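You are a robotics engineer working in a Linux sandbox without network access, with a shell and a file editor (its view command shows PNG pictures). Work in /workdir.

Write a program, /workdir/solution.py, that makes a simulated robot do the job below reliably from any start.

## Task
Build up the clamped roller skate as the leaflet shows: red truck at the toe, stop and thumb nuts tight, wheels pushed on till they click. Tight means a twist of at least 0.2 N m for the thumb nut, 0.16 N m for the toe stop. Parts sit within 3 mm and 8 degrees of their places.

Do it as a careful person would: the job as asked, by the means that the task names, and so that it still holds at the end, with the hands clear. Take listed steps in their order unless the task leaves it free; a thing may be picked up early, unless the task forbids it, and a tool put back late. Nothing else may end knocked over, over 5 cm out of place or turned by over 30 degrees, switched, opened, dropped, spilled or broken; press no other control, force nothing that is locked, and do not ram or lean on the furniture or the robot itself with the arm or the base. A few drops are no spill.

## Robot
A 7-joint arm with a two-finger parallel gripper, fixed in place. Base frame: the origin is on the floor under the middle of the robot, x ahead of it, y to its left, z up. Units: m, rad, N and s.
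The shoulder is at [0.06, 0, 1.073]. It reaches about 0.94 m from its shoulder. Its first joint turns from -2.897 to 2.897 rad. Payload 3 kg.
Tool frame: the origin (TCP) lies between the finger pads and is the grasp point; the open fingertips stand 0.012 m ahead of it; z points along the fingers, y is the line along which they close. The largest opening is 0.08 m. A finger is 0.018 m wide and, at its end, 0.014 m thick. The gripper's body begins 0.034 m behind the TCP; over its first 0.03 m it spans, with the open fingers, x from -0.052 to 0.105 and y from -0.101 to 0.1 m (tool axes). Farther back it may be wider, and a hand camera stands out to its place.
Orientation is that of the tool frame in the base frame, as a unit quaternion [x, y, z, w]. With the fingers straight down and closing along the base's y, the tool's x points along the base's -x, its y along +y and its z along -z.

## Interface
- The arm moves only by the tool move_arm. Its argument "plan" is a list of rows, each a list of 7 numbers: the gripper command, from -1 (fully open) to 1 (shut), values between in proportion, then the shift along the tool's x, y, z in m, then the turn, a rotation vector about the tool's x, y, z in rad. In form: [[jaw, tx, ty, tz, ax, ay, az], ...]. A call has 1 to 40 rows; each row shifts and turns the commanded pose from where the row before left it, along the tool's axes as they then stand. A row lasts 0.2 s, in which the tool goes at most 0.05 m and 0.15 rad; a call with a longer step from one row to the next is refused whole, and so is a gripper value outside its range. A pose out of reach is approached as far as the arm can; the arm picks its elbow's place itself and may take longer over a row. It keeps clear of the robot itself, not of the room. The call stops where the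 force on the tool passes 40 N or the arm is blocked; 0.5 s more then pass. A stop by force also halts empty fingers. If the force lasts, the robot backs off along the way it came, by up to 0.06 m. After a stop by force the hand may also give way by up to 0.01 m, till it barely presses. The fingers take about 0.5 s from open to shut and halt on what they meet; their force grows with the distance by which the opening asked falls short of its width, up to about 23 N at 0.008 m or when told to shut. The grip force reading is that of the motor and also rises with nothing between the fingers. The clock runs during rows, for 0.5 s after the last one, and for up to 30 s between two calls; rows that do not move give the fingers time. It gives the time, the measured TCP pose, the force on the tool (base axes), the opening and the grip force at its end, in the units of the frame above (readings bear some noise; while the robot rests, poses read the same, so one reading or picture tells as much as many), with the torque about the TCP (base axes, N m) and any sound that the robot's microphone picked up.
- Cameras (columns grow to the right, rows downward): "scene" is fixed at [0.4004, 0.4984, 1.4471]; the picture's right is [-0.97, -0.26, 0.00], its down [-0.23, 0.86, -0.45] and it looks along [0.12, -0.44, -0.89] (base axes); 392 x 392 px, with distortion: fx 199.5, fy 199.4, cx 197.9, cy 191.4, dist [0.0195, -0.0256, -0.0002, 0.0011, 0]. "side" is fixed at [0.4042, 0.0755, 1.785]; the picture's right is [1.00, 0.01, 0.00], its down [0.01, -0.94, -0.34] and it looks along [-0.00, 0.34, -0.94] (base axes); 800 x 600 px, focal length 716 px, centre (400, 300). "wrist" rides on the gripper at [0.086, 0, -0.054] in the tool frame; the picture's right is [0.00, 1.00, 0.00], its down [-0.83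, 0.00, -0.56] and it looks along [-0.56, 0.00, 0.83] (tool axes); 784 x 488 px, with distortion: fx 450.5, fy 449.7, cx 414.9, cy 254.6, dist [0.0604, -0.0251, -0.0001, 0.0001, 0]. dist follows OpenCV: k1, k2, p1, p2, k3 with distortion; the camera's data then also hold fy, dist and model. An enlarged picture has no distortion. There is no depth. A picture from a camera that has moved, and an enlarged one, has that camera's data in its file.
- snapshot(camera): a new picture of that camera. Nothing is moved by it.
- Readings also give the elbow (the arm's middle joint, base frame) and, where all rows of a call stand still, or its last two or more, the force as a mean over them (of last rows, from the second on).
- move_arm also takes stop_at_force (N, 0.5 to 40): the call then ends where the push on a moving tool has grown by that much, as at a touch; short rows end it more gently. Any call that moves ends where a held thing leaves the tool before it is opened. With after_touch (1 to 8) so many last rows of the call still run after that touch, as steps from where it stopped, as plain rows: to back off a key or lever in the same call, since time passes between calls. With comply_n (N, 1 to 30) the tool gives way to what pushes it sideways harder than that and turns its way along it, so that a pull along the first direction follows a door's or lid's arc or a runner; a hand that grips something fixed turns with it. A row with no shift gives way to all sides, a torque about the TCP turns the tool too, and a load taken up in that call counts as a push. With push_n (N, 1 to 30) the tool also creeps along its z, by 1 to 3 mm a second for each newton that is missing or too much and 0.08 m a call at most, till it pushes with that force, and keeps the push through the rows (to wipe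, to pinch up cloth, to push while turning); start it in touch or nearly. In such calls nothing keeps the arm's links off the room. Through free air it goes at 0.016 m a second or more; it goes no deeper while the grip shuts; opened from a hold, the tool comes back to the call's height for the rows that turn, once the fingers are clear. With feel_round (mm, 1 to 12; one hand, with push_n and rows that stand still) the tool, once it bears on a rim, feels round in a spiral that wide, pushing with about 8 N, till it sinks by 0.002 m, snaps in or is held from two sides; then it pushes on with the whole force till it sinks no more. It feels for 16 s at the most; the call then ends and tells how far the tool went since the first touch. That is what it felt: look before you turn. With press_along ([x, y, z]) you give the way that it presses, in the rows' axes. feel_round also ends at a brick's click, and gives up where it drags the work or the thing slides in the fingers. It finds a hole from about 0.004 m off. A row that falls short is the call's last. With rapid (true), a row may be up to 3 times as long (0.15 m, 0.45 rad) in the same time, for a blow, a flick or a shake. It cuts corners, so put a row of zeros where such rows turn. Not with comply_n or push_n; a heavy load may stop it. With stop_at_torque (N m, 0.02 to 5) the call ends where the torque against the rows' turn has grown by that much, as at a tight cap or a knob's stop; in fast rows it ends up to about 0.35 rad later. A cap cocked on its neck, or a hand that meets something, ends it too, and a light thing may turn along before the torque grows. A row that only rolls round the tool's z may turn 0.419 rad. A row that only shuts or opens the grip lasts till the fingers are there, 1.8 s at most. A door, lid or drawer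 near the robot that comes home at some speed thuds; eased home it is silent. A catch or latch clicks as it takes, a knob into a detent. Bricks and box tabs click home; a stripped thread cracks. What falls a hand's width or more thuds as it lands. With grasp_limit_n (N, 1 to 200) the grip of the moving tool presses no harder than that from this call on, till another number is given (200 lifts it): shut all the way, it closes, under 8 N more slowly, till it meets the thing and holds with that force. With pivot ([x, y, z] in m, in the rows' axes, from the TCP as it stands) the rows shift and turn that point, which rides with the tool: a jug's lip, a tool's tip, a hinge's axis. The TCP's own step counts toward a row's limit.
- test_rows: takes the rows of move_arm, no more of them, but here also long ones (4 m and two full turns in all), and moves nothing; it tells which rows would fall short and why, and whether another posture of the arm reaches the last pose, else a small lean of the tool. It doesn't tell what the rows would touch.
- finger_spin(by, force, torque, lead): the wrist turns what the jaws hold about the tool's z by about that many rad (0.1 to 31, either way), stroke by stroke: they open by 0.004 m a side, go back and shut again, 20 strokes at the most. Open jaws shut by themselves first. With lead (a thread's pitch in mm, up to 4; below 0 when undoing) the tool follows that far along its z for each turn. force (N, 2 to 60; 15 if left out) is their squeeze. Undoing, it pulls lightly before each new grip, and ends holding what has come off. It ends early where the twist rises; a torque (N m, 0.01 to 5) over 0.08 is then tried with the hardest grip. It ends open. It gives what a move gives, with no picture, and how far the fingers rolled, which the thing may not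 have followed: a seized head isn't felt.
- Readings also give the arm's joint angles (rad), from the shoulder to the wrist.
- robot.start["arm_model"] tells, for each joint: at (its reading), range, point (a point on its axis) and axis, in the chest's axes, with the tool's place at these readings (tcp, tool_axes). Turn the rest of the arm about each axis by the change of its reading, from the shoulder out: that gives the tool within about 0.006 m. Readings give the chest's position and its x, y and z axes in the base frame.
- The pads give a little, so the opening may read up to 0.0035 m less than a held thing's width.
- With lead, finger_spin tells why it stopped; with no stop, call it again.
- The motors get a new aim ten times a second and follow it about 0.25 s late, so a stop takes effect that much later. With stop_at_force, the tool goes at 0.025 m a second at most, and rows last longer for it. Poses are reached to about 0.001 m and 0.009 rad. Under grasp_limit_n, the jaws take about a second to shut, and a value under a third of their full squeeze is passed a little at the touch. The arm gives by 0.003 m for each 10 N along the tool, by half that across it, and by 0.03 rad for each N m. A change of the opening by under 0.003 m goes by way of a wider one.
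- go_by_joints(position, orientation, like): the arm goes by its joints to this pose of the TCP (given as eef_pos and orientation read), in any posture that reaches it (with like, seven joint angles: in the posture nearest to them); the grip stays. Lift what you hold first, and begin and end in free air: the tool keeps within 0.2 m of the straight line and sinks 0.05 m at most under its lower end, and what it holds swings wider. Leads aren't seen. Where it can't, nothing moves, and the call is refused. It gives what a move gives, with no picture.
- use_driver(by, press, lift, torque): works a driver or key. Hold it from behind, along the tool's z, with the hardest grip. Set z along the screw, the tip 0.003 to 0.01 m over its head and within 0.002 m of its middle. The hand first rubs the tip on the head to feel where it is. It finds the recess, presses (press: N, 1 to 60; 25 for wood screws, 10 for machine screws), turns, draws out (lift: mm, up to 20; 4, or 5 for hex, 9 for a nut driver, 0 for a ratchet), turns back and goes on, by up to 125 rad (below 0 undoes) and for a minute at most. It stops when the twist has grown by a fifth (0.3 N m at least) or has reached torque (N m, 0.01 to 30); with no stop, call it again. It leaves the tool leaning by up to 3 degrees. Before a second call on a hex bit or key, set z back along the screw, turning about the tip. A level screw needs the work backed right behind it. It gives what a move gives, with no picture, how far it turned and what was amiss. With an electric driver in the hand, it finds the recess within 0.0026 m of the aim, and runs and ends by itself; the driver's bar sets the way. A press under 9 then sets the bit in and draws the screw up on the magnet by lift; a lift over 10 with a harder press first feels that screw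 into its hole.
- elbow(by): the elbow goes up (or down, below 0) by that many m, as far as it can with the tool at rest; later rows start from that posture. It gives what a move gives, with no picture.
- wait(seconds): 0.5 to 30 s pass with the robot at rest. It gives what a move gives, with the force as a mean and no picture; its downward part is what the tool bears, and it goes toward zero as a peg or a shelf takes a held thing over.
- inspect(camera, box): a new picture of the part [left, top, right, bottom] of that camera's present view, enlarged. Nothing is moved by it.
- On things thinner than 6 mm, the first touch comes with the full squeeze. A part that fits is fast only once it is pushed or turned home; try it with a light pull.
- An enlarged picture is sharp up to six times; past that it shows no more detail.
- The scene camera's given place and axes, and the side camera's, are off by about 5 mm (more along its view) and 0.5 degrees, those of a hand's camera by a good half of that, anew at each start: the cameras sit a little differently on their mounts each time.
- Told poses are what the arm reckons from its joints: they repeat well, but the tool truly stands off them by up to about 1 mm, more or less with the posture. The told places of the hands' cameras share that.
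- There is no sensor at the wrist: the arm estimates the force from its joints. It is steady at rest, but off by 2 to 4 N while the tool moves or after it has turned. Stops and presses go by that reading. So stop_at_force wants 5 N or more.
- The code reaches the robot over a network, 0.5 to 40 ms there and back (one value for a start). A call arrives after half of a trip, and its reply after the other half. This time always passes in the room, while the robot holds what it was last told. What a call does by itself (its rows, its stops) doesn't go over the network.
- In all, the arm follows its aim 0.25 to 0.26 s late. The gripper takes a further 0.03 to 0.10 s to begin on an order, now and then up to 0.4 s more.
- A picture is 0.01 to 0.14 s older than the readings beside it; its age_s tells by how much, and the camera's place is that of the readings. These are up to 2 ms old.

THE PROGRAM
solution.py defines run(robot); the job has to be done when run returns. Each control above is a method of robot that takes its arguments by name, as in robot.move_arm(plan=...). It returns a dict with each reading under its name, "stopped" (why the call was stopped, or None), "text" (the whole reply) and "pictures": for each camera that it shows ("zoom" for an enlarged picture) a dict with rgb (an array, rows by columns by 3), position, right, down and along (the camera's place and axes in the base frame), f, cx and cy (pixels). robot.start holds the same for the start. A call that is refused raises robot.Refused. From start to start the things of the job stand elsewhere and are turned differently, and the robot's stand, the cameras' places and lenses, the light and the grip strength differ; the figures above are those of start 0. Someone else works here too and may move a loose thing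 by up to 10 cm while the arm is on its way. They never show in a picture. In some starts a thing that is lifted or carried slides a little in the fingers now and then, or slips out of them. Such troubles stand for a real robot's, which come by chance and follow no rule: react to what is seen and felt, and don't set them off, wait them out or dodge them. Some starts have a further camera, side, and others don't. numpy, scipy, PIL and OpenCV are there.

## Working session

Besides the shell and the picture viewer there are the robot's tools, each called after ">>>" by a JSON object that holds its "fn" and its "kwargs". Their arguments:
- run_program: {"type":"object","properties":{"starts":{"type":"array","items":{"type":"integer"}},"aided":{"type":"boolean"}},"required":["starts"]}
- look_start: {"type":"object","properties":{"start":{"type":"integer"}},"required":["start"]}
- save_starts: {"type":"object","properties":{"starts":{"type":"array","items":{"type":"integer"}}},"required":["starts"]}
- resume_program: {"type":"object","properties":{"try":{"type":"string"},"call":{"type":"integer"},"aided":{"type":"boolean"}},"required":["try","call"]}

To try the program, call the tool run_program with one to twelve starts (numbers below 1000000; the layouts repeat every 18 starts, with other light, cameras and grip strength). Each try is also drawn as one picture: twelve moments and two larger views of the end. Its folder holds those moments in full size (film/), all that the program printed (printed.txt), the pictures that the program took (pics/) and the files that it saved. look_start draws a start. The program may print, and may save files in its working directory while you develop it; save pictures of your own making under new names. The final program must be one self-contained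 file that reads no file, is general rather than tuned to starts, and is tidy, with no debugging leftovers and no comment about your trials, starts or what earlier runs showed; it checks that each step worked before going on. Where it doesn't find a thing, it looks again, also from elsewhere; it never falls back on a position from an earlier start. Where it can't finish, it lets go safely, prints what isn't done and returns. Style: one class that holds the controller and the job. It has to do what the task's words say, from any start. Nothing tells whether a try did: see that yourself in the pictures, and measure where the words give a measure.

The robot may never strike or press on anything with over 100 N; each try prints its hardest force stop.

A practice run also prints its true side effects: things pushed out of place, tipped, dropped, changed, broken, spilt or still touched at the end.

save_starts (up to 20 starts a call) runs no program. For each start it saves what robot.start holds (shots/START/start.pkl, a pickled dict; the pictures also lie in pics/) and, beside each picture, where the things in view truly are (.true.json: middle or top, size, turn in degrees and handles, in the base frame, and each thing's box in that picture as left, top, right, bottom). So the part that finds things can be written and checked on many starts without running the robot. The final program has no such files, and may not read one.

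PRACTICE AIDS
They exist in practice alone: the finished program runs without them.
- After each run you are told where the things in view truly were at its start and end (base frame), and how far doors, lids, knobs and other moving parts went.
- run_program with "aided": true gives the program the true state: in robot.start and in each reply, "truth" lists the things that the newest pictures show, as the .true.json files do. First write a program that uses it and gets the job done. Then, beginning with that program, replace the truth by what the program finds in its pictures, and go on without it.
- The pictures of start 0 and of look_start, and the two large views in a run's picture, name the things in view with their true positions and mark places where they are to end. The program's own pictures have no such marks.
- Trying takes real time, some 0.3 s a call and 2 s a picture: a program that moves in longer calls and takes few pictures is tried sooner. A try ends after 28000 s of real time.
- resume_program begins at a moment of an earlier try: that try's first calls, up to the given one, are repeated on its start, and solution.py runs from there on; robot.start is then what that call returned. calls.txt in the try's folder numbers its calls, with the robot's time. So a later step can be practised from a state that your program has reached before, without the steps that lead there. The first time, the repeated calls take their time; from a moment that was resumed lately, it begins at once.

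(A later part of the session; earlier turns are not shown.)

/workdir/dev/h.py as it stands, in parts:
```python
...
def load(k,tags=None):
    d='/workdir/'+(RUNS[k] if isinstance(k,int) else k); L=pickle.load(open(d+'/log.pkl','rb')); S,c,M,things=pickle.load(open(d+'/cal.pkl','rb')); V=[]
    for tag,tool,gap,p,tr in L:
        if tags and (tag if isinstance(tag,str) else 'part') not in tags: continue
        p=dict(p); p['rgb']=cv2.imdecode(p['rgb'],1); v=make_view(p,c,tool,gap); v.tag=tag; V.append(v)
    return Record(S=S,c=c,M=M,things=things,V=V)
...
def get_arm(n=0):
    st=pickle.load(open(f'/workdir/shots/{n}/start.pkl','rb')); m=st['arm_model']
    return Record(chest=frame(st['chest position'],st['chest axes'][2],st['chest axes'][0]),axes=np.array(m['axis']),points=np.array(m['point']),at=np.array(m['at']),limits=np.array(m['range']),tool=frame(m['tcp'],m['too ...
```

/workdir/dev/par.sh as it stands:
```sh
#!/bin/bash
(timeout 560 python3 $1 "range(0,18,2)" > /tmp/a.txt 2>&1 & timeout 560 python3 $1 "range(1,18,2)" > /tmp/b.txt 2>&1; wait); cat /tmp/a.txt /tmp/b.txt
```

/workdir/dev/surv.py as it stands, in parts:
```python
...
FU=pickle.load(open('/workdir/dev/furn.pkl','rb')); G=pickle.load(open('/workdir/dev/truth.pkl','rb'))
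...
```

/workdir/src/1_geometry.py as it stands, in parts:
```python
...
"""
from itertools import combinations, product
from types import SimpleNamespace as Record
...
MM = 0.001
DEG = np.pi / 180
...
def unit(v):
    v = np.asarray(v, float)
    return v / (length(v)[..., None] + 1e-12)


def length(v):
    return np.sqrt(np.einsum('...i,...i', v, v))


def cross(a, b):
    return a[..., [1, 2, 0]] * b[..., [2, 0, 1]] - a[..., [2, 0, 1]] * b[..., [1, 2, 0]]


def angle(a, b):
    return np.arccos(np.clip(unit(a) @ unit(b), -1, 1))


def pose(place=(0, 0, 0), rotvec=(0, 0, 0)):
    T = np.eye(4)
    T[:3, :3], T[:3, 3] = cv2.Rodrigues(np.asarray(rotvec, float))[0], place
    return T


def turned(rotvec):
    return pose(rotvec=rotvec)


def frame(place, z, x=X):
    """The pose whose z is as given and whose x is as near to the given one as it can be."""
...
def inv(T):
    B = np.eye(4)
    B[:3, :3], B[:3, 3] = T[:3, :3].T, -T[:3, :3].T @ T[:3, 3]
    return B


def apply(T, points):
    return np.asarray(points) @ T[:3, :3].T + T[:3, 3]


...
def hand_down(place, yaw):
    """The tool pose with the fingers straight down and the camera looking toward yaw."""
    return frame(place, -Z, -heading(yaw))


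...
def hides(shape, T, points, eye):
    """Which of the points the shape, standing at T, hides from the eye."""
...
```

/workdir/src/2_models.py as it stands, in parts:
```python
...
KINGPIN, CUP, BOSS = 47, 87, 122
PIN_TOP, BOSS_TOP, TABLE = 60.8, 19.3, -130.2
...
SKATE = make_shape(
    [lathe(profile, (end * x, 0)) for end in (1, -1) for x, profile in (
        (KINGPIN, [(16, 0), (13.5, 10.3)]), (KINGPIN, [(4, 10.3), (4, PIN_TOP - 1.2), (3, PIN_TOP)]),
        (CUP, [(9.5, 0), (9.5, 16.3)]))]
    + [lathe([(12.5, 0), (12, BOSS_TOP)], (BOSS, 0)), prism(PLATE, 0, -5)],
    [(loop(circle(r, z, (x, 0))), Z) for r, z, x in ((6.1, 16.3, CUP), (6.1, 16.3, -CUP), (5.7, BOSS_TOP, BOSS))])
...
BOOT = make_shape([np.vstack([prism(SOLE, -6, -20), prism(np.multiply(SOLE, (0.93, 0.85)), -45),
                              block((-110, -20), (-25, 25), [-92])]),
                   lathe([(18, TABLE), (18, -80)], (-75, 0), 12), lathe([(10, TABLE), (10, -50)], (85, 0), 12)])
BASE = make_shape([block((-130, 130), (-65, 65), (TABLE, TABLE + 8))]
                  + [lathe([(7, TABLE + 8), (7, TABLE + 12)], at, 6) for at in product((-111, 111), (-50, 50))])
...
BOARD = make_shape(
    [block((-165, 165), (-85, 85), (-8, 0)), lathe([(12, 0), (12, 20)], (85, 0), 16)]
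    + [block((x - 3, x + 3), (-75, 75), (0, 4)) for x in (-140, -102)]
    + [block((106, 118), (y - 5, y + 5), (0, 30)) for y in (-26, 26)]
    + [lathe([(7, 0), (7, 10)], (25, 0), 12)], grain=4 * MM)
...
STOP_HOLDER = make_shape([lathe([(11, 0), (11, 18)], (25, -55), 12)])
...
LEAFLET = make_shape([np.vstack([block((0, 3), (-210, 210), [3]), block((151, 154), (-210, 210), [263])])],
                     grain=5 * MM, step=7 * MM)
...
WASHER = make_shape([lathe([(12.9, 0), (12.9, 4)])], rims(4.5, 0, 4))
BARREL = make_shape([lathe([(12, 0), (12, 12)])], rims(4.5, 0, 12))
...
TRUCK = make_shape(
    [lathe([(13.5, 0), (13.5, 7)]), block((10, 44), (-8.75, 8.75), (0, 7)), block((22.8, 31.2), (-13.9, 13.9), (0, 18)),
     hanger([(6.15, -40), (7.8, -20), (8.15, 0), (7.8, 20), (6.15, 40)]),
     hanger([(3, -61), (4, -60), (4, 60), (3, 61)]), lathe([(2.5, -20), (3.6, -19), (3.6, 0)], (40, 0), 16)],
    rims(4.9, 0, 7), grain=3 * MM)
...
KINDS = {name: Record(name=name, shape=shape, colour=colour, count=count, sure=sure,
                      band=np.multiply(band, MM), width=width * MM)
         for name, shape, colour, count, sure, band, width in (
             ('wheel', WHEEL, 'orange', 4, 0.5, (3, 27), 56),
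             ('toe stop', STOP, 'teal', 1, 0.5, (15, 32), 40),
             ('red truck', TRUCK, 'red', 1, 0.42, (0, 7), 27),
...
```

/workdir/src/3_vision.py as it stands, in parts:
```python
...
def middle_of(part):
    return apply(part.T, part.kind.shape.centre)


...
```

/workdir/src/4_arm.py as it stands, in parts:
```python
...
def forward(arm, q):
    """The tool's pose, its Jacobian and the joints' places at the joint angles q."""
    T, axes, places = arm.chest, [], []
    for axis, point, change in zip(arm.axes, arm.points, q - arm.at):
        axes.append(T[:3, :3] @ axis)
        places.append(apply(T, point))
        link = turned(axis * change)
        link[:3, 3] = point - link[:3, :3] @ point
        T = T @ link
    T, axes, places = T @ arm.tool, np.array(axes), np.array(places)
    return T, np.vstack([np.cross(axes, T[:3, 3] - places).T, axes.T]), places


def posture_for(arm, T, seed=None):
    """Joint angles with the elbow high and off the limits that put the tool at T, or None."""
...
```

```bash
cd /workdir; cat > src/5_plan.py <<'E'

# -------------------------------------------------------------------------------- grips and routes

# The hand in the tool's frame as boxes from corner to corner, and a finger with its pad's face at y = 0.
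HAND_BOXES = np.array([[(-24, -102, -45), (24, 102, -34)], [(-33, -104, -112), (33, 104, -42)],
                       [(-55, -20, -85), (-29, 20, -44)], [(28, -20, -105), (109, 20, -47)],
                       [(-48, -92, -165), (48, 92, -110)]]) * MM
FINGER_BOXES = np.array([[(-8.7, 0, -6), (8.7, 14, 12)], [(-10, 1, -13), (10, 20, -6)],
                         [(-10.5, 1, -36), (10.5, 26, -13)]]) * MM
WANTED = np.array([8] * 5 + [4, 5, 6] * 2) * MM
TRAVEL = 140 * MM


def hand_boxes(narrow, wide):
    """The room that the hand takes while its fingers go between two openings."""
    finger = FINGER_BOXES + np.outer([narrow / 2, wide / 2], Y)
    return np.vstack([HAND_BOXES, finger, np.sort(finger * [1, -1, 1], 1)])


def boxes_of(shape):
    return np.array([[piece.corners.min(0), piece.corners.max(0)] for piece in shape.pieces])


def bottoms(T, boxes):
    return T[2, 3] + (boxes * T[2, :3]).min(1).sum(1)


def make_room(things, floor, travel):
    """The skins of the things from the lowest point up, with the heights of the bench and of travel."""
    points = np.vstack([apply(T, shape.skin) for shape, T in things]).astype(np.float32)
    points = points[points[:, 2] > floor + MM]
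    return Record(points=points[np.argsort(points[:, 2])].T.copy(), floor=floor, travel=travel)


def clearances(room, T, boxes):
    """How far each of the boxes, given in the frame T, is from the room's things, up to 10 mm."""
    low, gaps = bottoms(T, boxes), np.full(len(boxes), 10 * MM)
    points = room.points[:, np.searchsorted(room.points[2], low.min() - 10 * MM):]
    points = np.float32(T[:3, :3].T) @ (points - np.float32(T[:3, 3:]))
    for k in (2, 0, 1):
        points = points[:, (points[k] > boxes[:, 0, k].min() - 10 * MM) & (points[k] < boxes[:, 1, k].max() + 10 * MM)]
    if points.size:
        corners = np.float32(boxes[..., None])
        gaps = np.maximum(corners[:, 0] - points, points - corners[:, 1]).max(1).min(1).clip(None, 10 * MM)
    return np.minimum(gaps, low - room.floor)


def crowding(gaps):
    """What it costs to have the hand that near to things."""
    return (2 * (1 - gaps / WANTED).clip(0) ** 3).sum() if gaps.min() > -0.3 * MM else np.inf


def between(A, B, step):
    n = int(length(B[:3, 3] - A[:3, 3]) / step) + 1
    return [pose((B[:3, 3] - A[:3, 3]) * k / n) @ A for k in range(1, n + 1)]


def raised(room, T, part=None, held=None):
    """The pose T, lifted till the hand and the held part are at the height of travel."""
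    low = bottoms(T, hand_boxes(0, 0.08)).min()
    if part is not None:
        low = min(low, apply(T @ held, part.corners)[:, 2].min())
    return pose(Z * max(0, room.travel - low)) @ T


def reachable(arm, room, route):
    """Whether the arm reaches all poses of the route in one posture, with its wrist clear."""
    q = None
    for T in route[::-1]:
        q = posture_for(arm, T, q)
        if q is None:
            return False
        elbow, wrist, _, flange = forward(arm, q)[2][3:]
        for centre in (wrist + (elbow - wrist) / 4, wrist, flange + (flange - T[:3, 3]) * 1.1):
            points = room.points[:, np.searchsorted(room.points[2], centre[2] - 0.08):]
            if centre[2] < room.floor + 0.1 or (length(points.T - centre) < 0.08).any():
                return False
    return True


def cheapest(options, judge, bound=np.inf):
    """The best plan that judge makes of the options, which are pairs of a least cost and an item.
    judge takes an item and the most that it may add to the cost."""
    best = None
    for cost, item in sorted(options, key=lambda option: option[0]):
        if cost >= bound:
            break
        plan = judge(item, bound - cost)
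        if plan and cost + plan.cost < bound:
            plan.cost += cost
            best, bound = plan, plan.cost
    return best


def awkwardness(T, before):
    """What it costs to lean the hand as in T and to turn it there from the pose before."""
    lean = angle(T[:3, 2], -Z)
    return (lean / (45 * DEG)) ** 2 + 0.1 * angle(T[:3, 0], before[:3, 0]) if lean < 95 * DEG else np.inf


def grips_of(kind):
    """The ways to hold a part, as pairs of a cost and a grip. held is the part's pose in the tool's frame."""
    if not hasattr(kind, 'grips'):
        grips, size, pad, down = [], kind.band[1] - kind.band[0], pose(Z * 3.25 * MM), turned(Y * np.pi)
        for pitch, lift, back in product(np.arange(-180, 180, 10) * DEG, np.arange(0, 15, 1.5) * MM, (0, 3 * MM)):
            side = -back * np.sign(np.sin(pitch))
            held = pad @ turned(Y * pitch) @ down @ pose([side, 0, -kind.band.mean() - lift])
            line = apply(held, np.outer(np.linspace(*kind.band, 25), Z))
            grasp = size * ((abs(line[:, 0]) < 8 * MM) & (abs(line[:, 2] - 3.25 * MM) < 8.5 * MM)).mean()
            share = grasp / min(size, 14 * MM)
            if share > 0.4 and (not back or abs(np.sin(pitch)) > 0.4):
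                cost = 2 * max(0, 1 - share) ** 2 + 20 * lift + 100 * back + 3 * (kind.shape is TRUCK)
                grips.append((cost, Record(held=held, width=kind.width)))
        if kind.shape is TRUCK:
            for pitch, roll, along, end in product((-40, -20, -10, 0, 10, 20, 40), range(-180, 180, 10),
                                                   (-30, -24, -18, 18, 24, 30), (90, -90)):
                held = (pose(Z * 5 * MM) @ turned(Y * pitch * DEG) @ turned(X * roll * DEG) @ down
                        @ turned(Z * end * DEG) @ pose(np.array([-27, -along, -18]) * MM))
                grips.append((abs(along) / 20 + abs(pitch) / 40 - 0.2 * np.sign(apply(held, TRUCK.centre)[0]),
                              Record(held=held, width=15.5 * MM)))
        kind.grips = grips
    return kind.grips


def suits(shape, grip):
    """Whether the hand comes at the part and holds it without touching it but with the pads."""
    boxes = hand_boxes(grip.width + 4 * MM, grip.width + 16 * MM) - [[Z * 0.1], [Z * 0]]
    room = Record(points=apply(grip.held, shape.skin).T, floor=-1)
    room.points = room.points[:, np.argsort(room.points[2])]
    return clearances(room, np.eye(4), boxes).min() > 0.8 * MM


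def plan_pick(arm, room, part, grip, before, bound):
    """The route by which the open hand goes from the height of travel to its grip on the part."""
    shape = part.kind.shape

    def judge(item, bound):
        T, gap = item
        boxes = hand_boxes(grip.width, gap)
        cost = crowding(clearances(room, T, boxes))
        for back in np.array([45, 90, 150, 220]) * MM if cost < bound else ():
            near, up = T @ pose(-Z * back), pose(Z * 16 * MM)
            route = [raised(room, up @ near, shape, grip.held), near, T]
            way_in = between(T, near, 15 * MM) + between(near, route[0], 20 * MM)
            way_out = between(up @ T, up @ near, 15 * MM) + between(up @ near, route[0], 15 * MM)
            if not reachable(arm, room, route):
                return None
            if (all(clearances(room, A, boxes).min() > 2 * MM for A in way_in + way_out)
                    and all(clearances(room, A @ grip.held, boxes_of(shape)).min() > 0 for A in way_out)):
                return Record(cost=cost + 2 * back, route=route, way_out=[up @ T, up @ near, route[0]], gap=gap)

    spins = [0] if shape is TRUCK else np.arange(0, 360, 10) * DEG
    poses = [part.T @ turned(Z * spin) @ inv(grip.held) for spin in spins]
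    return cheapest([(awkwardness(T, before) + cost, (T, min(0.08, grip.width + 2 * play * MM)))
                     for T in poses if T[2, 2] < -0.5 and bottoms(T, hand_boxes(grip.width, grip.width)).min() > room.floor
                     for cost, play in ((0, 8), (0.5, 5), (1.5, 2.5))], judge, bound)


def plan_set(arm, room, shape, grip, seat, before, bound=np.inf):
    """The route by which the hand brings the held part from the height of travel to the seat."""
    boxes = hand_boxes(grip.width, grip.width + 9 * MM)

    def judge(T, bound):
        for drop in np.arange(0, seat.drop + MM / 2, MM):
            end = pose(seat.off * drop) @ T
            gaps = clearances(room, end, boxes)
            if gaps.min() > 1.5 * MM:
                start = pose(seat.off * (seat.entry + 7 * MM)) @ T
                route, cost = [raised(room, start, shape, grip.held), start, end], crowding(gaps) / 2 + 50 * drop
                if (cost < bound and reachable(arm, room, route) and
                        all(clearances(room, A, boxes).min() > 2 * MM
                            for A in between(end, start, 10 * MM) + between(start, route[0], 20 * MM))):
                    return Record(cost=cost, route=route, drop=drop)
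                return None

    poses = [P @ inv(grip.held) for P in seat.poses]
    return cheapest([(awkwardness(T, before), T) for T in poses
                     if bottoms(T, boxes).min() > room.floor], judge, bound)


def plan_move(arm, room, part, seat, before, bound=12.0):
    """A grip on the part with the routes that pick it up and set it on the seat."""
    shape = part.kind.shape

    def judge(grip, bound):
        leans = [least_lean(shape, T, grip) for T in (part.T, seat.poses[0])]
        pick = suits(shape, grip) and plan_pick(arm, room, part, grip, before, bound + leans[0])
        put = pick and plan_set(arm, room, shape, grip, seat, pick.route[0], bound + sum(leans) - pick.cost)
        return put and Record(cost=pick.cost + put.cost - sum(leans), part=part, grip=grip, pick=pick, put=put, seat=seat)

    return cheapest([(cost + sum(least_lean(shape, T, grip) for T in (part.T, seat.poses[0])), grip)
                     for cost, grip in grips_of(part.kind) if seat.allows(grip)], judge, bound)


def least_lean(shape, T, grip):
    """The least awkwardness of the hand's lean when it has that grip on a part at T."""
    if shape is TRUCK:
        lean = np.arccos(np.clip(-T[2, :3] @ grip.held[2, :3], -1, 1))
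    else:
        lean = abs(np.arccos(np.clip(T[2, 2], -1, 1)) - np.arccos(np.clip(-grip.held[2, 2], -1, 1)))
    return (lean / (45 * DEG)) ** 2


def make_seat(T, entry, host=None, drop=0.0, free=True, allows=lambda grip: True):
    """A place for a part at T, which it enters along -z over the length entry. It may fall the last
    drop of that way, and is free to be turned round its axis."""
    return Record(poses=[T @ turned(Z * spin * DEG) for spin in range(0, 360 if free else 1, 15)],
                  off=T[:3, 2], entry=entry, drop=drop, host=host, allows=allows)


def resting_seats(shape, spot):
    """Places for a part on the level at spot, as pairs of how far it's from upright and a seat."""
    seats = []
    for roll in range(-135, 181, 45) if shape is TRUCK else (0, 90, -90, 180):
        R = turned(Y * roll * DEG) @ pose(-shape.centre)
        R = pose(Z * (MM - apply(R, shape.corners)[:, 2].min())) @ R
        yaws = (0, 180) if shape is TRUCK else range(0, 360, 20)
        seats.append((abs(roll) * DEG, Record(poses=[spot @ turned(Z * yaw * DEG) @ R for yaw in yaws], off=Z,
                                              entry=10 * MM, drop=3 * MM, host=None, allows=lambda grip: True)))
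    return seats


def aimed(mount, point, yaw, slant, far):
    """The tool pose in which the camera sees the point from that far, with the hand slanted."""
    T = hand_down((0, 0, 0), yaw) @ turned(-Y * slant)
    return pose(point - apply(T @ mount, unit([0, -0.12, 1]) * far)) @ T


def plan_view(arm, room, mount, screens, points, before, earlier):
    """A tool pose at the height of travel that shows the points from another side than the earlier eyes."""
    centre, options = points.mean(0), []

    def judge(T, bound):
        eye = (T @ mount)[:3, 3]
        cost = 8 * np.any([hides(*screen, points, eye) for screen in screens], 0).mean()
        return cost < bound and posture_for(arm, T) is not None and Record(cost=cost, T=T)

    for yaw, slant in product(np.arange(0, 360, 20) * DEG, np.array([-20, 0, 12, 24]) * DEG):
        T = aimed(mount, centre, yaw, slant, 0.17)
        ray = (T @ mount)[:3, 3] - centre
        T = pose(ray / ray[2] * (raised(room, T) - T)[2, 3]) @ T
        alike = sum(max(0, 1 - angle(ray, eye - centre) / (55 * DEG)) ** 2 for eye in earlier)
        options.append((2 * awkwardness(T, before) + 10 * alike + 0.5 * (slant < 0), T))
    return cheapest(options, judge).T
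E
cat > dev/ptest.py <<'E'
from surv import *
arm=get_arm()
def scene(k):
    D=load(k,['none']); S=D.S; L,R,F=FU[k]
    fixed=[(BOOT,S),(SKATE,S),(BASE,S),(BOARD,L),(BOARD,R),(STOP_HOLDER,R),(LEAFLET,F)]
    parts=[Record(kind=KINDS[n],T=T) for n,T in pickle.load(open(f'/workdir/dev/surv{k}.pkl','rb'))]
    return D,S,fixed,parts
for k in eval(sys.argv[1]):
    D,S,fixed,parts=scene(k); floor=S[2,3]+TABLE*MM; done=[]
    pins=[S@pose(X*e*KINGPIN*MM,Z*np.pi*(e<0)) for e in (1,-1)]
    steps=[('toe stop',make_seat(S@pose(np.array([BOSS,0,BOSS_TOP-3])*MM),3*MM))]
    for n,h,drop in (('washer',10.3,35),('blue cushion',14.3,30),('truck',26.3,0),('yellow cushion',33.3,12),('washer',45.3,5),('thumb nut',57.8,0)):
        for i,p in enumerate(pins): steps.append((('red truck','silver truck')[i] if n=='truck' else n,make_seat(p@pose(Z*h*MM),(PIN_TOP-h)*MM,drop=drop*MM,free=n!='truck')))
    for p in pins:
        for s in (1,-1): steps.append(('wheel',make_seat(p@frame(np.array([27,40*s,44.3])*MM,Y*s),21*MM)))
    out=f'{k}:'; t0=time.time()
    for n,seat in steps:
        res=[]
        for part in [p for p in parts if p.kind.name==n]:
            if part.kind.shape in (WASHER,BARREL) and part.T[2,2]<0: part.T=part.T@pose(Z*part.kind.band.sum(),Y*np.pi)
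            room=make_room(fixed+done+[(p.kind.shape,p.T) for p in parts if p is not part],floor,S[2,3]+TRAVEL); t=time.time()
            res.append((part,plan_move(arm,room,part,seat,hand_down(S[:3,3],np.arctan2(S[1,0],S[0,0]))),time.time()-t))
            if res[-1][1]: break
        part,pl,t=res[-1]; parts=[p for p in parts if p is not part]; done.append((part.kind.shape,seat.poses[0]@pose(-Z*.008*(n in('thumb nut','toe stop')))))
        ps=(apply(inv(S),middle_of(part))*1000).round().astype(int).tolist()
        if not pl: out+=f'\n   {n} NONE at {ps} tilt {angle(part.T[:3,2],Z)/DEG:.0f} {t:.1f}s'
        elif pl.cost>3.5 or t>3 or len(res)>1 or len(sys.argv)>2: out+=f'\n   {n} #{len(res)} c{pl.cost:.1f}({pl.pick.cost:.1f},{pl.put.cost:.1f}) at {ps} tilt {angle(part.T[:3,2],Z)/DEG:.0f} lean {angle(pl.pick.route[2][:3,2],-Z)/DEG:.0f}/{angle(pl.put.route[2][:3,2],-Z)/DEG:.0f} o{(pl.grip.held[:3,3]*1000).round()} gap{(pl.pick.gap-pl.grip.width)*500:.0f} drop{pl.put.drop*1000:.0f} {t:.1f}s'
    print(out,f'[{time.time()-t0:.0f}s]',flush=True)
E
python3 dev/ptest.py "[0]" v
```

```text
Traceback (most recent call last):
  File "/workdir/dev/ptest.py", line 22, in <module>
    res.append((part,plan_move(arm,room,part,seat,hand_down(S[:3,3],np.arctan2(S[1,0],S[0,0]))),time.time()-t))
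                     ~~~~~~~~~^^^^^^^^^^^^^^^^^^^^^^^^^^^^^^^^^^^^^^^^^^^^^^^^^^^^^^^^^^^^^^^^^
  File "/workdir/src/5_plan.py", line 191, in plan_move
    return cheapest([(cost + sum(least_lean(shape, T, grip) for T in (part.T, seat.poses[0])), grip)
  File "/workdir/src/5_plan.py", line 88, in cheapest
    plan = judge(item, bound - cost)
  File "/workdir/src/5_plan.py", line 187, in judge
    pick = suits(shape, grip) and plan_pick(arm, room, part, grip, before, bound + leans[0])
           ~~~~~^^^^^^^^^^^^^
  File "/workdir/src/5_plan.py", line 127, in suits
    boxes = hand_boxes(grip.width + 4 * MM, grip.width + 16 * MM) - [[Z * 0.1], [Z * 0]]
            ~~~~~~~~~~~~~~~~~~~~~~~~~~~~~~~~~~~~~~~~~~~~~~~~~~~~~~^~~~~~~~~~~~~~~~~~~~~~
ValueError: operands could not be broadcast together with shapes (11,2,3) (2,1,3) 
```

```bash
cd /workdir; sed -i 's|- \[\[Z \* 0.1\], \[Z \* 0\]\]|- np.outer([0.1, 0], Z)|' src/5_plan.py; python3 dev/ptest.py "[0]" v
```

```text
Traceback (most recent call last):
  File "/workdir/dev/ptest.py", line 20, in <module>
    if part.kind.shape in (WASHER,BARREL) and part.T[2,2]<0: part.T=part.T@pose(Z*part.kind.band.sum(),Y*np.pi)
       ^^^^^^^^^^^^^^^^^^^^^^^^^^^^^^^^^^
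ValueError: The truth value of an array with more than one element is ambiguous. Use a.any() or a.all()
```

```bash
cd /workdir; sed -i "s|if part.kind.shape in (WASHER,BARREL) and|if n in ('washer','blue cushion') and|" dev/ptest.py; python3 dev/ptest.py "[0]" v
```

```text
0:
   toe stop #1 c2.6(1.2,1.4) at [-42, -308, -111] tilt 92 lean 43/50 o[18.  0. 18.] gap8 drop0 0.8s
   washer #1 c1.0(0.2,0.7) at [54, -158, -111] tilt 2 lean 2/0 o[-0.  0. 11.] gap8 drop9 23.7s
   washer #1 c1.0(0.1,0.8) at [40, -211, -110] tilt 2 lean 2/0 o[-0.  0. 10.] gap8 drop9 19.8s
   blue cushion #1 c2.9(1.6,0.5) at [-162, 8, -123] tilt 2 lean 32/30 o[ 8.  0. 18.] gap8 drop0 32.4s
   blue cushion #1 c1.9(0.4,0.9) at [151, -147, -121] tilt 36 lean 6/40 o[11.  0. 16.] gap8 drop0 4.8s
   red truck #1 c2.0(1.1,0.1) at [112, -230, -100] tilt 1 lean 1/0 o[18. 27. 23.] gap8 drop0 1.6s
   silver truck #1 c2.9(0.3,1.0) at [106, 110, -114] tilt 30 lean 15/41 o[24. -9. 41.] gap8 drop0 6.6s
   yellow cushion #1 c1.2(0.3,0.1) at [-181, -47, -124] tilt 1 lean 10/10 o[ 2.  0. 16.] gap8 drop0 5.4s
   yellow cushion #1 c1.8(0.2,1.0) at [170, 240, -119] tilt 38 lean 9/40 o[ 9.  0. 14.] gap8 drop0 5.7s
   washer #1 c0.3(0.1,0.1) at [24, 205, -109] tilt 1 lean 1/0 o[-0.  0. 10.] gap8 drop0 7.2s
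   washer #1 c0.4(0.2,0.1) at [25, 150, -110] tilt 2 lean 2/0 o[-0.  0. 10.] gap8 drop0 6.8s
   thumb nut #1 c0.3(0.2,0.0) at [-93, 342, -124] tilt 1 lean 1/0 o[-0.  0. 18.] gap8 drop0 1.9s
   thumb nut #1 c6.6(2.2,3.6) at [-93, -281, -118] tilt 89 lean 10/80 o[-19.   0.   7.] gap8 drop0 3.8s
   wheel #1 c0.5(0.2,0.3) at [-92, -135, -95] tilt 90 lean 1/0 o[-15.   0.   3.] gap8 drop0 3.0s
   wheel #1 c0.6(0.2,0.3) at [-122, 245, -94] tilt 90 lean 1/0 o[15.  0.  3.] gap8 drop0 4.7s
   wheel #1 c0.6(0.2,0.3) at [-122, 165, -93] tilt 90 lean 1/0 o[15.  0.  3.] gap8 drop0 5.3s
   wheel #1 c0.5(0.2,0.3) at [-112, -213, -95] tilt 90 lean 1/0 o[-15.   0.   3.] gap8 drop0 3.9s [138s]
```

```bash
cd /workdir; python3 - <<'E'
s=open('src/5_plan.py').read()
i=s.index('def make_room('); j=s.index('def clearances(')
s=s[:i]+'''def make_room(things, floor, travel, places=()):
    """The skins of the things from the lowest point up, with the heights of the bench and of travel.
    Away from the places where the fingers work, they are thinned out."""
    points = np.vstack([apply(T, shape.skin) for shape, T in things]).astype(np.float32)
    keep = np.random.default_rng(0).random(len(points)) < np.where(points[:, 2] < floor + 9 * MM, 0.04, 0.2)
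    for place in places:
        keep |= length(points - np.float32(place)) < 55 * MM
    points = points[keep & (points[:, 2] > floor + MM)]
    return Record(points=points[np.argsort(points[:, 2])].T.copy(), floor=floor, travel=travel)


'''+s[j:]
s=s.replace('''    """The best plan that judge makes of the options, which are pairs of a least cost and an item.
    judge takes an item and the most that it may add to the cost."""''','''    """About the best plan that judge makes of the options, which are pairs of a least cost and an
    item. judge takes an item and the most that it may add to the cost."""''')
s=s.replace("best, bound = plan, plan.cost\n","best, bound = plan, 0.85 * plan.cost - 0.15\n")
open('src/5_plan.py','w').write(s)
s=open('dev/ptest.py').read()
s=s.replace("floor,S[2,3]+TRAVEL)","floor,S[2,3]+TRAVEL,[middle_of(part),seat.poses[0][:3,3]])")
open('dev/ptest.py','w').write(s)
E
python3 -m cProfile -s tottime dev/ptest.py "[0]" v | head -45 | cut -c1-170
```

```text
0:
   toe stop #1 c2.6(1.2,1.4) at [-42, -308, -111] tilt 92 lean 43/50 o[18.  0. 18.] gap8 drop0 0.2s
   washer #1 c1.2(0.3,0.8) at [54, -158, -111] tilt 2 lean 2/0 o[-0.  0. 11.] gap8 drop9 8.8s
   washer #1 c1.3(0.1,1.1) at [40, -211, -110] tilt 2 lean 2/0 o[-0.  0.  5.] gap8 drop13 7.8s
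   blue cushion #1 c3.0(1.7,0.5) at [-162, 8, -123] tilt 2 lean 32/30 o[ 8.  0. 18.] gap8 drop0 15.0s
   blue cushion #1 c2.1(0.9,0.7) at [151, -147, -121] tilt 36 lean 7/30 o[ 7.  0. 16.] gap8 drop0 1.3s
   red truck #1 c2.3(1.5,0.1) at [112, -230, -100] tilt 1 lean 1/0 o[ 18. -27.  23.] gap8 drop0 1.4s
   silver truck #1 c3.3(1.1,1.0) at [106, 110, -114] tilt 30 lean 15/41 o[18. -9. 40.] gap8 drop0 3.2s
   yellow cushion #1 c1.2(0.3,0.1) at [-181, -47, -124] tilt 1 lean 10/10 o[ 2.  0. 16.] gap8 drop0 1.3s
   yellow cushion #1 c1.8(0.2,1.0) at [170, 240, -119] tilt 38 lean 9/40 o[ 9.  0. 14.] gap8 drop0 3.7s
   washer #1 c0.3(0.1,0.1) at [24, 205, -109] tilt 1 lean 1/0 o[-0.  0. 10.] gap8 drop0 0.7s
   washer #1 c0.7(0.3,0.4) at [25, 150, -110] tilt 2 lean 2/0 o[-0.  0.  5.] gap8 drop0 1.9s
   thumb nut #1 c0.3(0.2,0.0) at [-93, 342, -124] tilt 1 lean 1/0 o[-0.  0. 18.] gap8 drop0 0.6s
   thumb nut #1 c6.9(2.3,4.0) at [-93, -281, -118] tilt 89 lean 10/80 o[17.  0.  6.] gap8 drop0 2.4s
   wheel #1 c0.5(0.2,0.3) at [-92, -135, -95] tilt 90 lean 1/0 o[-15.   0.   3.] gap8 drop0 0.6s
   wheel #1 c0.6(0.2,0.3) at [-122, 245, -94] tilt 90 lean 1/0 o[-15.   0.   3.] gap8 drop0 1.2s
   wheel #1 c0.6(0.2,0.3) at [-122, 165, -93] tilt 90 lean 1/0 o[15.  0.  3.] gap8 drop0 1.2s
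   wheel #1 c0.6(0.3,0.3) at [-112, -213, -95] tilt 90 lean 1/0 o[15.  0.  3.] gap8 drop0 1.1s [53s]
         12427068 function calls (12409119 primitive calls) in 54.278 seconds

   Ordered by: internal time

   ncalls  tottime  percall  cumtime  percall filename:lineno(function)
   610224   14.372    0.000   14.372    0.000 {method 'reduce' of 'numpy.ufunc' objects}
    37098   10.808    0.000   26.042    0.001 5_plan.py:39(clearances)
   230661    7.561    0.000    7.561    0.000 {Rodrigues}
    16161    2.170    0.000   10.115    0.001 4_arm.py:3(forward)
   230661    1.476    0.000   10.376    0.000 1_geometry.py:40(pose)
   319357    1.180    0.000    1.642    0.000 _twodim_base_impl.py:176(eye)
     2082    0.840    0.000   13.524    0.006 4_arm.py:16(posture_for)
   129457    0.698    0.000    0.733    0.000 1_geometry.py:65(apply)
    14286    0.652    0.000    2.145    0.000 1_geometry.py:69(rotvec_of)
     1332    0.641    0.000    0.641    0.000 {method 'argsort' of 'numpy.ndarray' objects}
       17    0.542    0.032    2.653    0.156 5_plan.py:105(grips_of)
   138810    0.525    0.000    0.525    0.000 _methods.py:98(_clip)
    48413    0.453    0.000    0.718    0.000 1_geometry.py:59(inv)
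    14286    0.442    0.000    0.882    0.000 numeric.py:2373(isclose)
     1185    0.427    0.000   33.376    0.028 5_plan.py:137(plan_pick)
   119371    0.407    0.000    0.838    0.000 1_geometry.py:28(length)
    60603    0.373    0.000    0.877    0.000 5_plan.py:24(bottoms)
    16230    0.363    0.000    1.240    0.000 numeric.py:1556(cross)
   319357    0.342    0.000    0.342    0.000 {built-in method numpy.zeros}
    42719    0.339    0.000    0.339    0.000 {method 'searchsorted' of 'numpy.ndarray' objects}
     3066    0.334    0.000    1.148    0.000 5_plan.py:57(between)
    98926    0.322    0.000    0.985    0.000 1_geometry.py:23(unit)
```

```bash
cd /workdir; python3 - <<'E'
s=open('src/1_geometry.py').read()
s=s.replace('''    T = np.eye(4)
    T[:3, :3], T[:3, 3] = cv2.Rodrigues(np.asarray(rotvec, float))[0], place
    return T
''','''    turn = math.hypot(*rotvec)
    x, y, z = (float(part) / (turn or 1) for part in rotvec)
    c, s, k = math.cos(turn), math.sin(turn), 1 - math.cos(turn)
    return np.array([[c + k * x * x, k * x * y - s * z, k * x * z + s * y, place[0]],
                     [k * x * y + s * z, c + k * y * y, k * y * z - s * x, place[1]],
                     [k * x * z - s * y, k * y * z + s * x, c + k * z * z, place[2]], [0, 0, 0, 1]])
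''').replace("from itertools import combinations, product","import heapq\nimport math\nfrom itertools import product")
open('src/1_geometry.py','w').write(s)
s=open('src/4_arm.py').read()
s=s.replace("np.cross(axes, T[:3, 3] - places)","cross(axes, T[:3, 3] - places)")
open('src/4_arm.py','w').write(s)
s=open('src/5_plan.py').read()
i=s.index('def cheapest('); j=s.index('def awkwardness(')
s=s[:i]+'''def cheapest(options, *stages, bound=np.inf):
    """About the cheapest of the options that passes all stages, or None. An option is a record with
    its least cost. A stage may add to the record, and gives the further cost that it finds."""
    heap = sorted((option.cost, k, 0, option) for k, option in enumerate(options) if option.cost < bound)
    while heap:
        _, k, stage, option = heapq.heappop(heap)
        if stage == len(stages):
            return option
        option.cost += stages[stage](option)
        if option.cost < bound:
            heapq.heappush(heap, (0.85 * option.cost - 0.15 * (stage + 1), k, stage + 1, option))
    return None


'''+s[j:]
s=s.replace('''"""The ways to hold a part, as pairs of a cost and a grip. held is the part's pose in the tool's frame."""''','''"""The ways to hold a part. held is the part's pose in the tool's frame."""''')
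s=s.replace("np.arange(-180, 180, 10) * DEG, np.arange(0, 15, 1.5) * MM","np.arange(-180, 180, 15) * DEG, np.arange(0, 15, 2) * MM")
s=s.replace("abs(np.sin(pitch)) > 0.4","abs(np.sin(pitch)) > 0.6")
s=s.replace("grips.append((cost, Record(held=held, width=kind.width)))","grips.append(Record(cost=cost, held=held, width=kind.width))")
s=s.replace("product((-40, -20, -10, 0, 10, 20, 40), range(-180, 180, 10),\n                                                   (-30, -24, -18, 18, 24, 30), (90, -90))","product((-40, -20, 0, 20, 40), range(-180, 180, 10), (-28, -18, 18, 28), (90, -90))")
s=s.replace('''                grips.append((abs(along) / 20 + abs(pitch) / 40 - 0.2 * np.sign(apply(held, TRUCK.centre)[0]),
                              Record(held=held, width=15.5 * MM)))''','''                cost = abs(along) / 20 + abs(pitch) / 40 - 0.7 - 0.2 * np.sign(apply(held, TRUCK.centre)[0])
                grips.append(Record(cost=cost, held=held, width=15.5 * MM))''')
i=s.index('def plan_pick('); j=s.index('def least_lean(')
s=s[:i]+'''def plan_pick(arm, room, part, grip, before, bound):
    """The route by which the open hand goes from the height of travel to its grip on the part."""
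    shape, up = part.kind.shape, pose(Z * 16 * MM)

    def find_route(pick):
        boxes = hand_boxes(grip.width, pick.gap)
        for back in np.array([45, 90, 150, 220]) * MM:
            near = pick.T @ pose(-Z * back)
            top = raised(room, up @ near, shape, grip.held)
            pick.route, pick.way_out = [top, near, pick.T], [up @ pick.T, up @ near, top]
            way_out = between(*pick.way_out[:2], 15 * MM) + between(*pick.way_out[1:], 20 * MM)
            if not reachable(arm, room, pick.route):
                break
            if (all(clearances(room, T, boxes).min() > 2 * MM for T in between(pick.T, near, 15 * MM) + way_out)
                    and all(clearances(room, T @ grip.held, boxes_of(shape)).min() > 0 for T in way_out)):
                return 2 * (back - 45 * MM)
        return np.inf

    poses = [part.T @ turned(Z * spin * DEG) @ inv(grip.held) for spin in range(0, 1 if shape is TRUCK else 360, 12)]
    options = [Record(cost=awkward + cost, T=T, gap=min(0.08, grip.width + 2 * play * MM))
               for T in poses if T[2, 2] < -0.5 and bottoms(T, hand_boxes(grip.width, grip.width)).min() > room.floor
               for awkward in [awkwardness(T, before)] for cost, play in ((0, 8), (0.5, 5), (1.5, 2.5))]
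    return cheapest(options, lambda pick: crowding(clearances(room, pick.T, hand_boxes(grip.width, pick.gap))),
                    find_route, bound=bound)


def plan_set(arm, room, shape, grip, seat, before, bound=np.inf):
    """The route by which the hand brings the held part from the height of travel to the seat."""
    boxes = hand_boxes(grip.width, grip.width + 9 * MM)

    def find_drop(put):
        while put.drop <= seat.drop:
            gaps = clearances(room, pose(seat.off * put.drop) @ put.T, boxes)
            if gaps.min() > 1.5 * MM:
                return crowding(gaps) / 4 + 30 * put.drop
            put.drop += 2.5 * MM - gaps.min()
        return np.inf

    def find_route(put):
        start, end = (pose(seat.off * way) @ put.T for way in (seat.entry + 7 * MM, put.drop))
        put.route = [raised(room, start, shape, grip.held), start, end]
        way = between(end, start, 12 * MM) + between(start, put.route[0], 20 * MM)
        free = reachable(arm, room, put.route) and all(clearances(room, T, boxes).min() > 1.5 * MM for T in way)
        return 0 if free else np.inf

    poses = [P @ inv(grip.held) for P in seat.poses]
    return cheapest([Record(cost=awkwardness(T, before), T=T, drop=0.0) for T in poses], find_drop, find_route, bound=bound)


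def plan_move(arm, room, part, seat, before, bound):
    """A grip on the part with the routes that pick it up and set it on the seat."""
    shape = part.kind.shape

    def find_pick(move):
        least = least_lean(shape, part.T, move.grip)
        move.pick = suits(shape, move.grip) and plan_pick(arm, room, part, move.grip, before, bound - move.cost + least)
        return move.pick.cost - least if move.pick else np.inf

    def find_put(move):
        least = least_lean(shape, seat.poses[0], move.grip)
        move.put = plan_set(arm, room, shape, move.grip, seat, move.pick.T, bound - move.cost + least)
        return move.put.cost - least if move.put else np.inf

    return cheapest([Record(cost=grip.cost + sum(least_lean(shape, T, grip) for T in (part.T, seat.poses[0])),
                            part=part, grip=grip, seat=seat) for grip in grips_of(part.kind)],
                    find_pick, find_put, bound=bound)


'''+s[j:]
s=s.replace(", free=True, allows=lambda grip: True):",", free=True):").replace(", host=host, allows=allows)",", host=host)").replace(", host=None, allows=lambda grip: True)",", host=None)")
i=s.index('    centre, options = points.mean(0), []')
s=s[:i]+'''    centre, options = points.mean(0), []
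    for yaw, slant in product(np.arange(0, 360, 20) * DEG, np.array([-20, 0, 12, 24]) * DEG):
        T = aimed(mount, centre, yaw, slant, 0.17)
        ray = (T @ mount)[:3, 3] - centre
        T = pose(ray / ray[2] * (raised(room, T) - T)[2, 3]) @ T
        alike = sum(max(0, 1 - angle(ray, eye - centre) / (55 * DEG)) ** 2 for eye in earlier)
        options.append(Record(cost=2 * awkwardness(T, before) + 10 * alike + 0.5 * (slant < 0), T=T, eye=(T @ mount)[:3, 3]))
    return cheapest(options, lambda view: 12 * np.any([hides(*screen, points, view.eye) for screen in screens], 0).mean(),
                    lambda view: np.inf if posture_for(arm, view.T) is None else 0)
'''
open('src/5_plan.py','w').write(s)
s=open('dev/ptest.py').read()
s=s.replace("np.arctan2(S[1,0],S[0,0]))),","np.arctan2(S[1,0],S[0,0])),10),")
open('dev/ptest.py','w').write(s)
E
python3 dev/ptest.py "[0]" v;  bash dev/par.sh dev/ptest.py
```

```text
0:
   toe stop #1 c2.6(1.4,1.2) at [-42, -308, -111] tilt 92 lean 47/45 o[17.  0. 20.] gap8 drop0 0.1s
   washer #1 c0.7(0.2,0.4) at [54, -158, -111] tilt 2 lean 2/0 o[-0.  0. 11.] gap8 drop8 1.3s
   washer #1 c0.5(0.0,0.4) at [40, -211, -110] tilt 2 lean 2/0 o[-0.  0. 11.] gap8 drop8 0.4s
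   blue cushion #1 c3.0(1.8,0.5) at [-162, 8, -123] tilt 2 lean 32/30 o[ 8.  0. 17.] gap8 drop0 4.1s
   blue cushion #1 c2.1(0.6,1.1) at [151, -147, -121] tilt 36 lean 10/45 o[-11.   0.  15.] gap8 drop0 0.6s
   red truck #1 c1.1(1.1,0.1) at [112, -230, -100] tilt 1 lean 1/0 o[18. 27. 23.] gap8 drop0 0.7s
   silver truck NONE at [106, 110, -114] tilt 30 3.9s
   yellow cushion #1 c1.7(1.2,0.0) at [-181, -47, -124] tilt 1 lean 1/0 o[-0.  0. 15.] gap8 drop0 0.7s
   yellow cushion #1 c2.0(0.2,1.4) at [170, 240, -119] tilt 38 lean 7/45 o[10.  0. 13.] gap8 drop5 0.9s
   washer #1 c0.2(0.0,0.2) at [24, 205, -109] tilt 1 lean 1/0 o[-0.  0.  5.] gap8 drop0 0.0s
   washer #1 c0.3(0.1,0.2) at [25, 150, -110] tilt 2 lean 2/0 o[-0.  0.  5.] gap8 drop0 0.1s
   thumb nut #1 c0.3(0.1,0.0) at [-93, 342, -124] tilt 1 lean 1/0 o[-0.  0. 17.] gap8 drop0 0.1s
   thumb nut NONE at [-93, -281, -118] tilt 89 1.2s
   wheel #1 c0.4(0.1,0.3) at [-92, -135, -95] tilt 90 lean 6/0 o[-15.   0.   3.] gap8 drop0 0.2s
   wheel #1 c0.5(0.2,0.3) at [-122, 245, -94] tilt 90 lean 5/0 o[15.  0.  3.] gap8 drop0 0.2s
   wheel #1 c0.5(0.2,0.3) at [-122, 165, -93] tilt 90 lean 5/0 o[15.  0.  3.] gap8 drop0 0.2s
   wheel #1 c0.4(0.1,0.3) at [-112, -213, -95] tilt 90 lean 5/0 o[-15.   0.   3.] gap8 drop0 0.1s [15s]
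0:
   blue cushion #1 c3.0(1.8,0.5) at [-162, 8, -123] tilt 2 lean 32/30 o[ 8.  0. 17.] gap8 drop0 3.4s
   silver truck NONE at [106, 110, -114] tilt 30 3.2s
   thumb nut NONE at [-93, -281, -118] tilt 89 1.3s [14s]
2:
   blue cushion NONE at [74, 62, -116] tilt 3 11.9s
   thumb nut #1 c7.2(2.4,4.5) at [-39, -317, -119] tilt 89 lean 5/90 o[-16.   0.   3.] gap8 drop0 1.0s [17s]
4:
   toe stop #1 c0.4(0.3,0.1) at [-21, -333, -116] tilt 4 lean 19/15 o[ 6.  0. 26.] gap8 drop0 4.2s
   yellow cushion NONE at [3, 62, -115] tilt 2 16.6s
   thumb nut #1 c2.5(0.6,1.1) at [-96, -324, -121] tilt 37 lean 9/45 o[16.  0. 19.] gap8 drop0 3.3s [38s]
6:
   yellow cushion NONE at [176, -40, -124] tilt 1 2.0s
   yellow cushion NONE at [-86, 102, -118] tilt 32 1.8s [13s]
8:
   yellow cushion #1 c5.0(3.1,1.4) at [19, -91, -124] tilt 1 lean 45/45 o[-10.   0.  13.] gap8 drop11 3.2s [8s]
10: [7s]
12:
   yellow cushion #1 c4.1(2.6,0.8) at [-47, 64, -116] tilt 1 lean 31/30 o[ 7.  0. 15.] gap8 drop2 14.6s [22s]
14:
   blue cushion #2 c1.0(0.5,0.2) at [-181, -42, -123] tilt 1 lean 1/0 o[-0.  0. 15.] gap8 drop0 0.4s
   blue cushion NONE at [158, -37, -124] tilt 1 2.7s
   yellow cushion #1 c2.8(1.3,0.7) at [167, -322, -124] tilt 0 lean 30/30 o[-7.  0. 15.] gap8 drop1 5.0s [15s]
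16:
   toe stop #1 c0.8(0.4,0.1) at [46, -303, -114] tilt 4 lean 19/15 o[ 8.  0. 32.] gap8 drop0 11.1s
   yellow cushion #2 c0.6(0.0,0.0) at [-156, 386, -124] tilt 1 lean 1/0 o[-0.  0. 15.] gap8 drop0 0.1s
   yellow cushion NONE at [166, -28, -124] tilt 0 1.2s [22s]
1:
   blue cushion #2 c0.6(0.1,0.1) at [-58, -329, -124] tilt 2 lean 2/0 o[-0.  0. 15.] gap8 drop0 0.2s
   blue cushion NONE at [11, 81, -124] tilt 2 6.9s
   silver truck #1 c4.1(0.5,0.4) at [94, 131, -112] tilt 12 lean 12/0 o[-0.  0. 13.] gap8 drop0 1.8s
   yellow cushion NONE at [-117, 71, -119] tilt 33 1.7s [24s]
3:
   toe stop #1 c3.1(0.2,2.9) at [55, -270, -105] tilt 90 lean 15/75 o[23.  0.  9.] gap8 drop0 4.6s
   blue cushion #2 c1.1(0.3,0.2) at [1, 337, -124] tilt 1 lean 16/15 o[-4.  0. 17.] gap8 drop0 4.0s
   blue cushion NONE at [-12, -58, -116] tilt 7 15.5s
   red truck NONE at [105, -99, -116] tilt 29 2.5s
   silver truck NONE at [106, 88, -113] tilt 30 3.0s [49s]
5:
   silver truck NONE at [125, 88, -113] tilt 30 1.9s
   yellow cushion #1 c2.9(2.2,0.3) at [124, -117, -116] tilt 3 lean 14/15 o[ 3.  0. 15.] gap8 drop1 4.9s [14s]
7:
   blue cushion NONE at [178, -19, -125] tilt 3 1.5s
   yellow cushion #1 c6.8(4.9,1.5) at [-38, -86, -124] tilt 0 lean 45/45 o[-10.   0.  13.] gap8 drop11 2.8s [7s]
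9:
   toe stop #1 c0.3(0.2,0.1) at [71, -335, -115] tilt 4 lean 16/15 o[ 6.  0. 26.] gap8 drop0 3.9s
   blue cushion #2 c0.6(0.2,0.1) at [-68, 332, -124] tilt 0 lean 0/0 o[-0.  0. 15.] gap8 drop1 0.1s
   blue cushion NONE at [14, 64, -116] tilt 3 13.4s
   silver truck NONE at [205, 79, -117] tilt 21 1.7s [42s]
11:
   toe stop NONE at [54, -344, -114] tilt 175 0.3s
   yellow cushion #2 c1.2(0.5,0.1) at [-96, -317, -125] tilt 1 lean 1/0 o[-0.  0. 15.] gap8 drop0 0.3s
   yellow cushion NONE at [-58, 116, -124] tilt 0 1.8s [9s]
13: [7s]
15:
   toe stop #1 c1.2(0.7,0.5) at [25, -323, -114] tilt 5 lean 33/30 o[-14.   0.  27.] gap8 drop0 20.7s
   yellow cushion NONE at [182, -18, -124] tilt 1 2.0s
   yellow cushion NONE at [167, -65, -124] tilt 0 1.4s
   thumb nut #1 c0.6(0.3,0.1) at [-62, -340, -123] tilt 2 lean 14/15 o[ 4.  0. 17.] gap8 drop0 3.8s [36s]
17:
   toe stop #1 c0.4(0.3,0.1) at [64, -297, -115] tilt 4 lean 17/15 o[ 7.  0. 28.] gap8 drop0 4.7s
   blue cushion NONE at [1, -70, -118] tilt 35 3.0s
   red truck NONE at [156, -68, -118] tilt 22 1.8s
   yellow cushion NONE at [-74, 57, -115] tilt 1 15.7s [31s]
```

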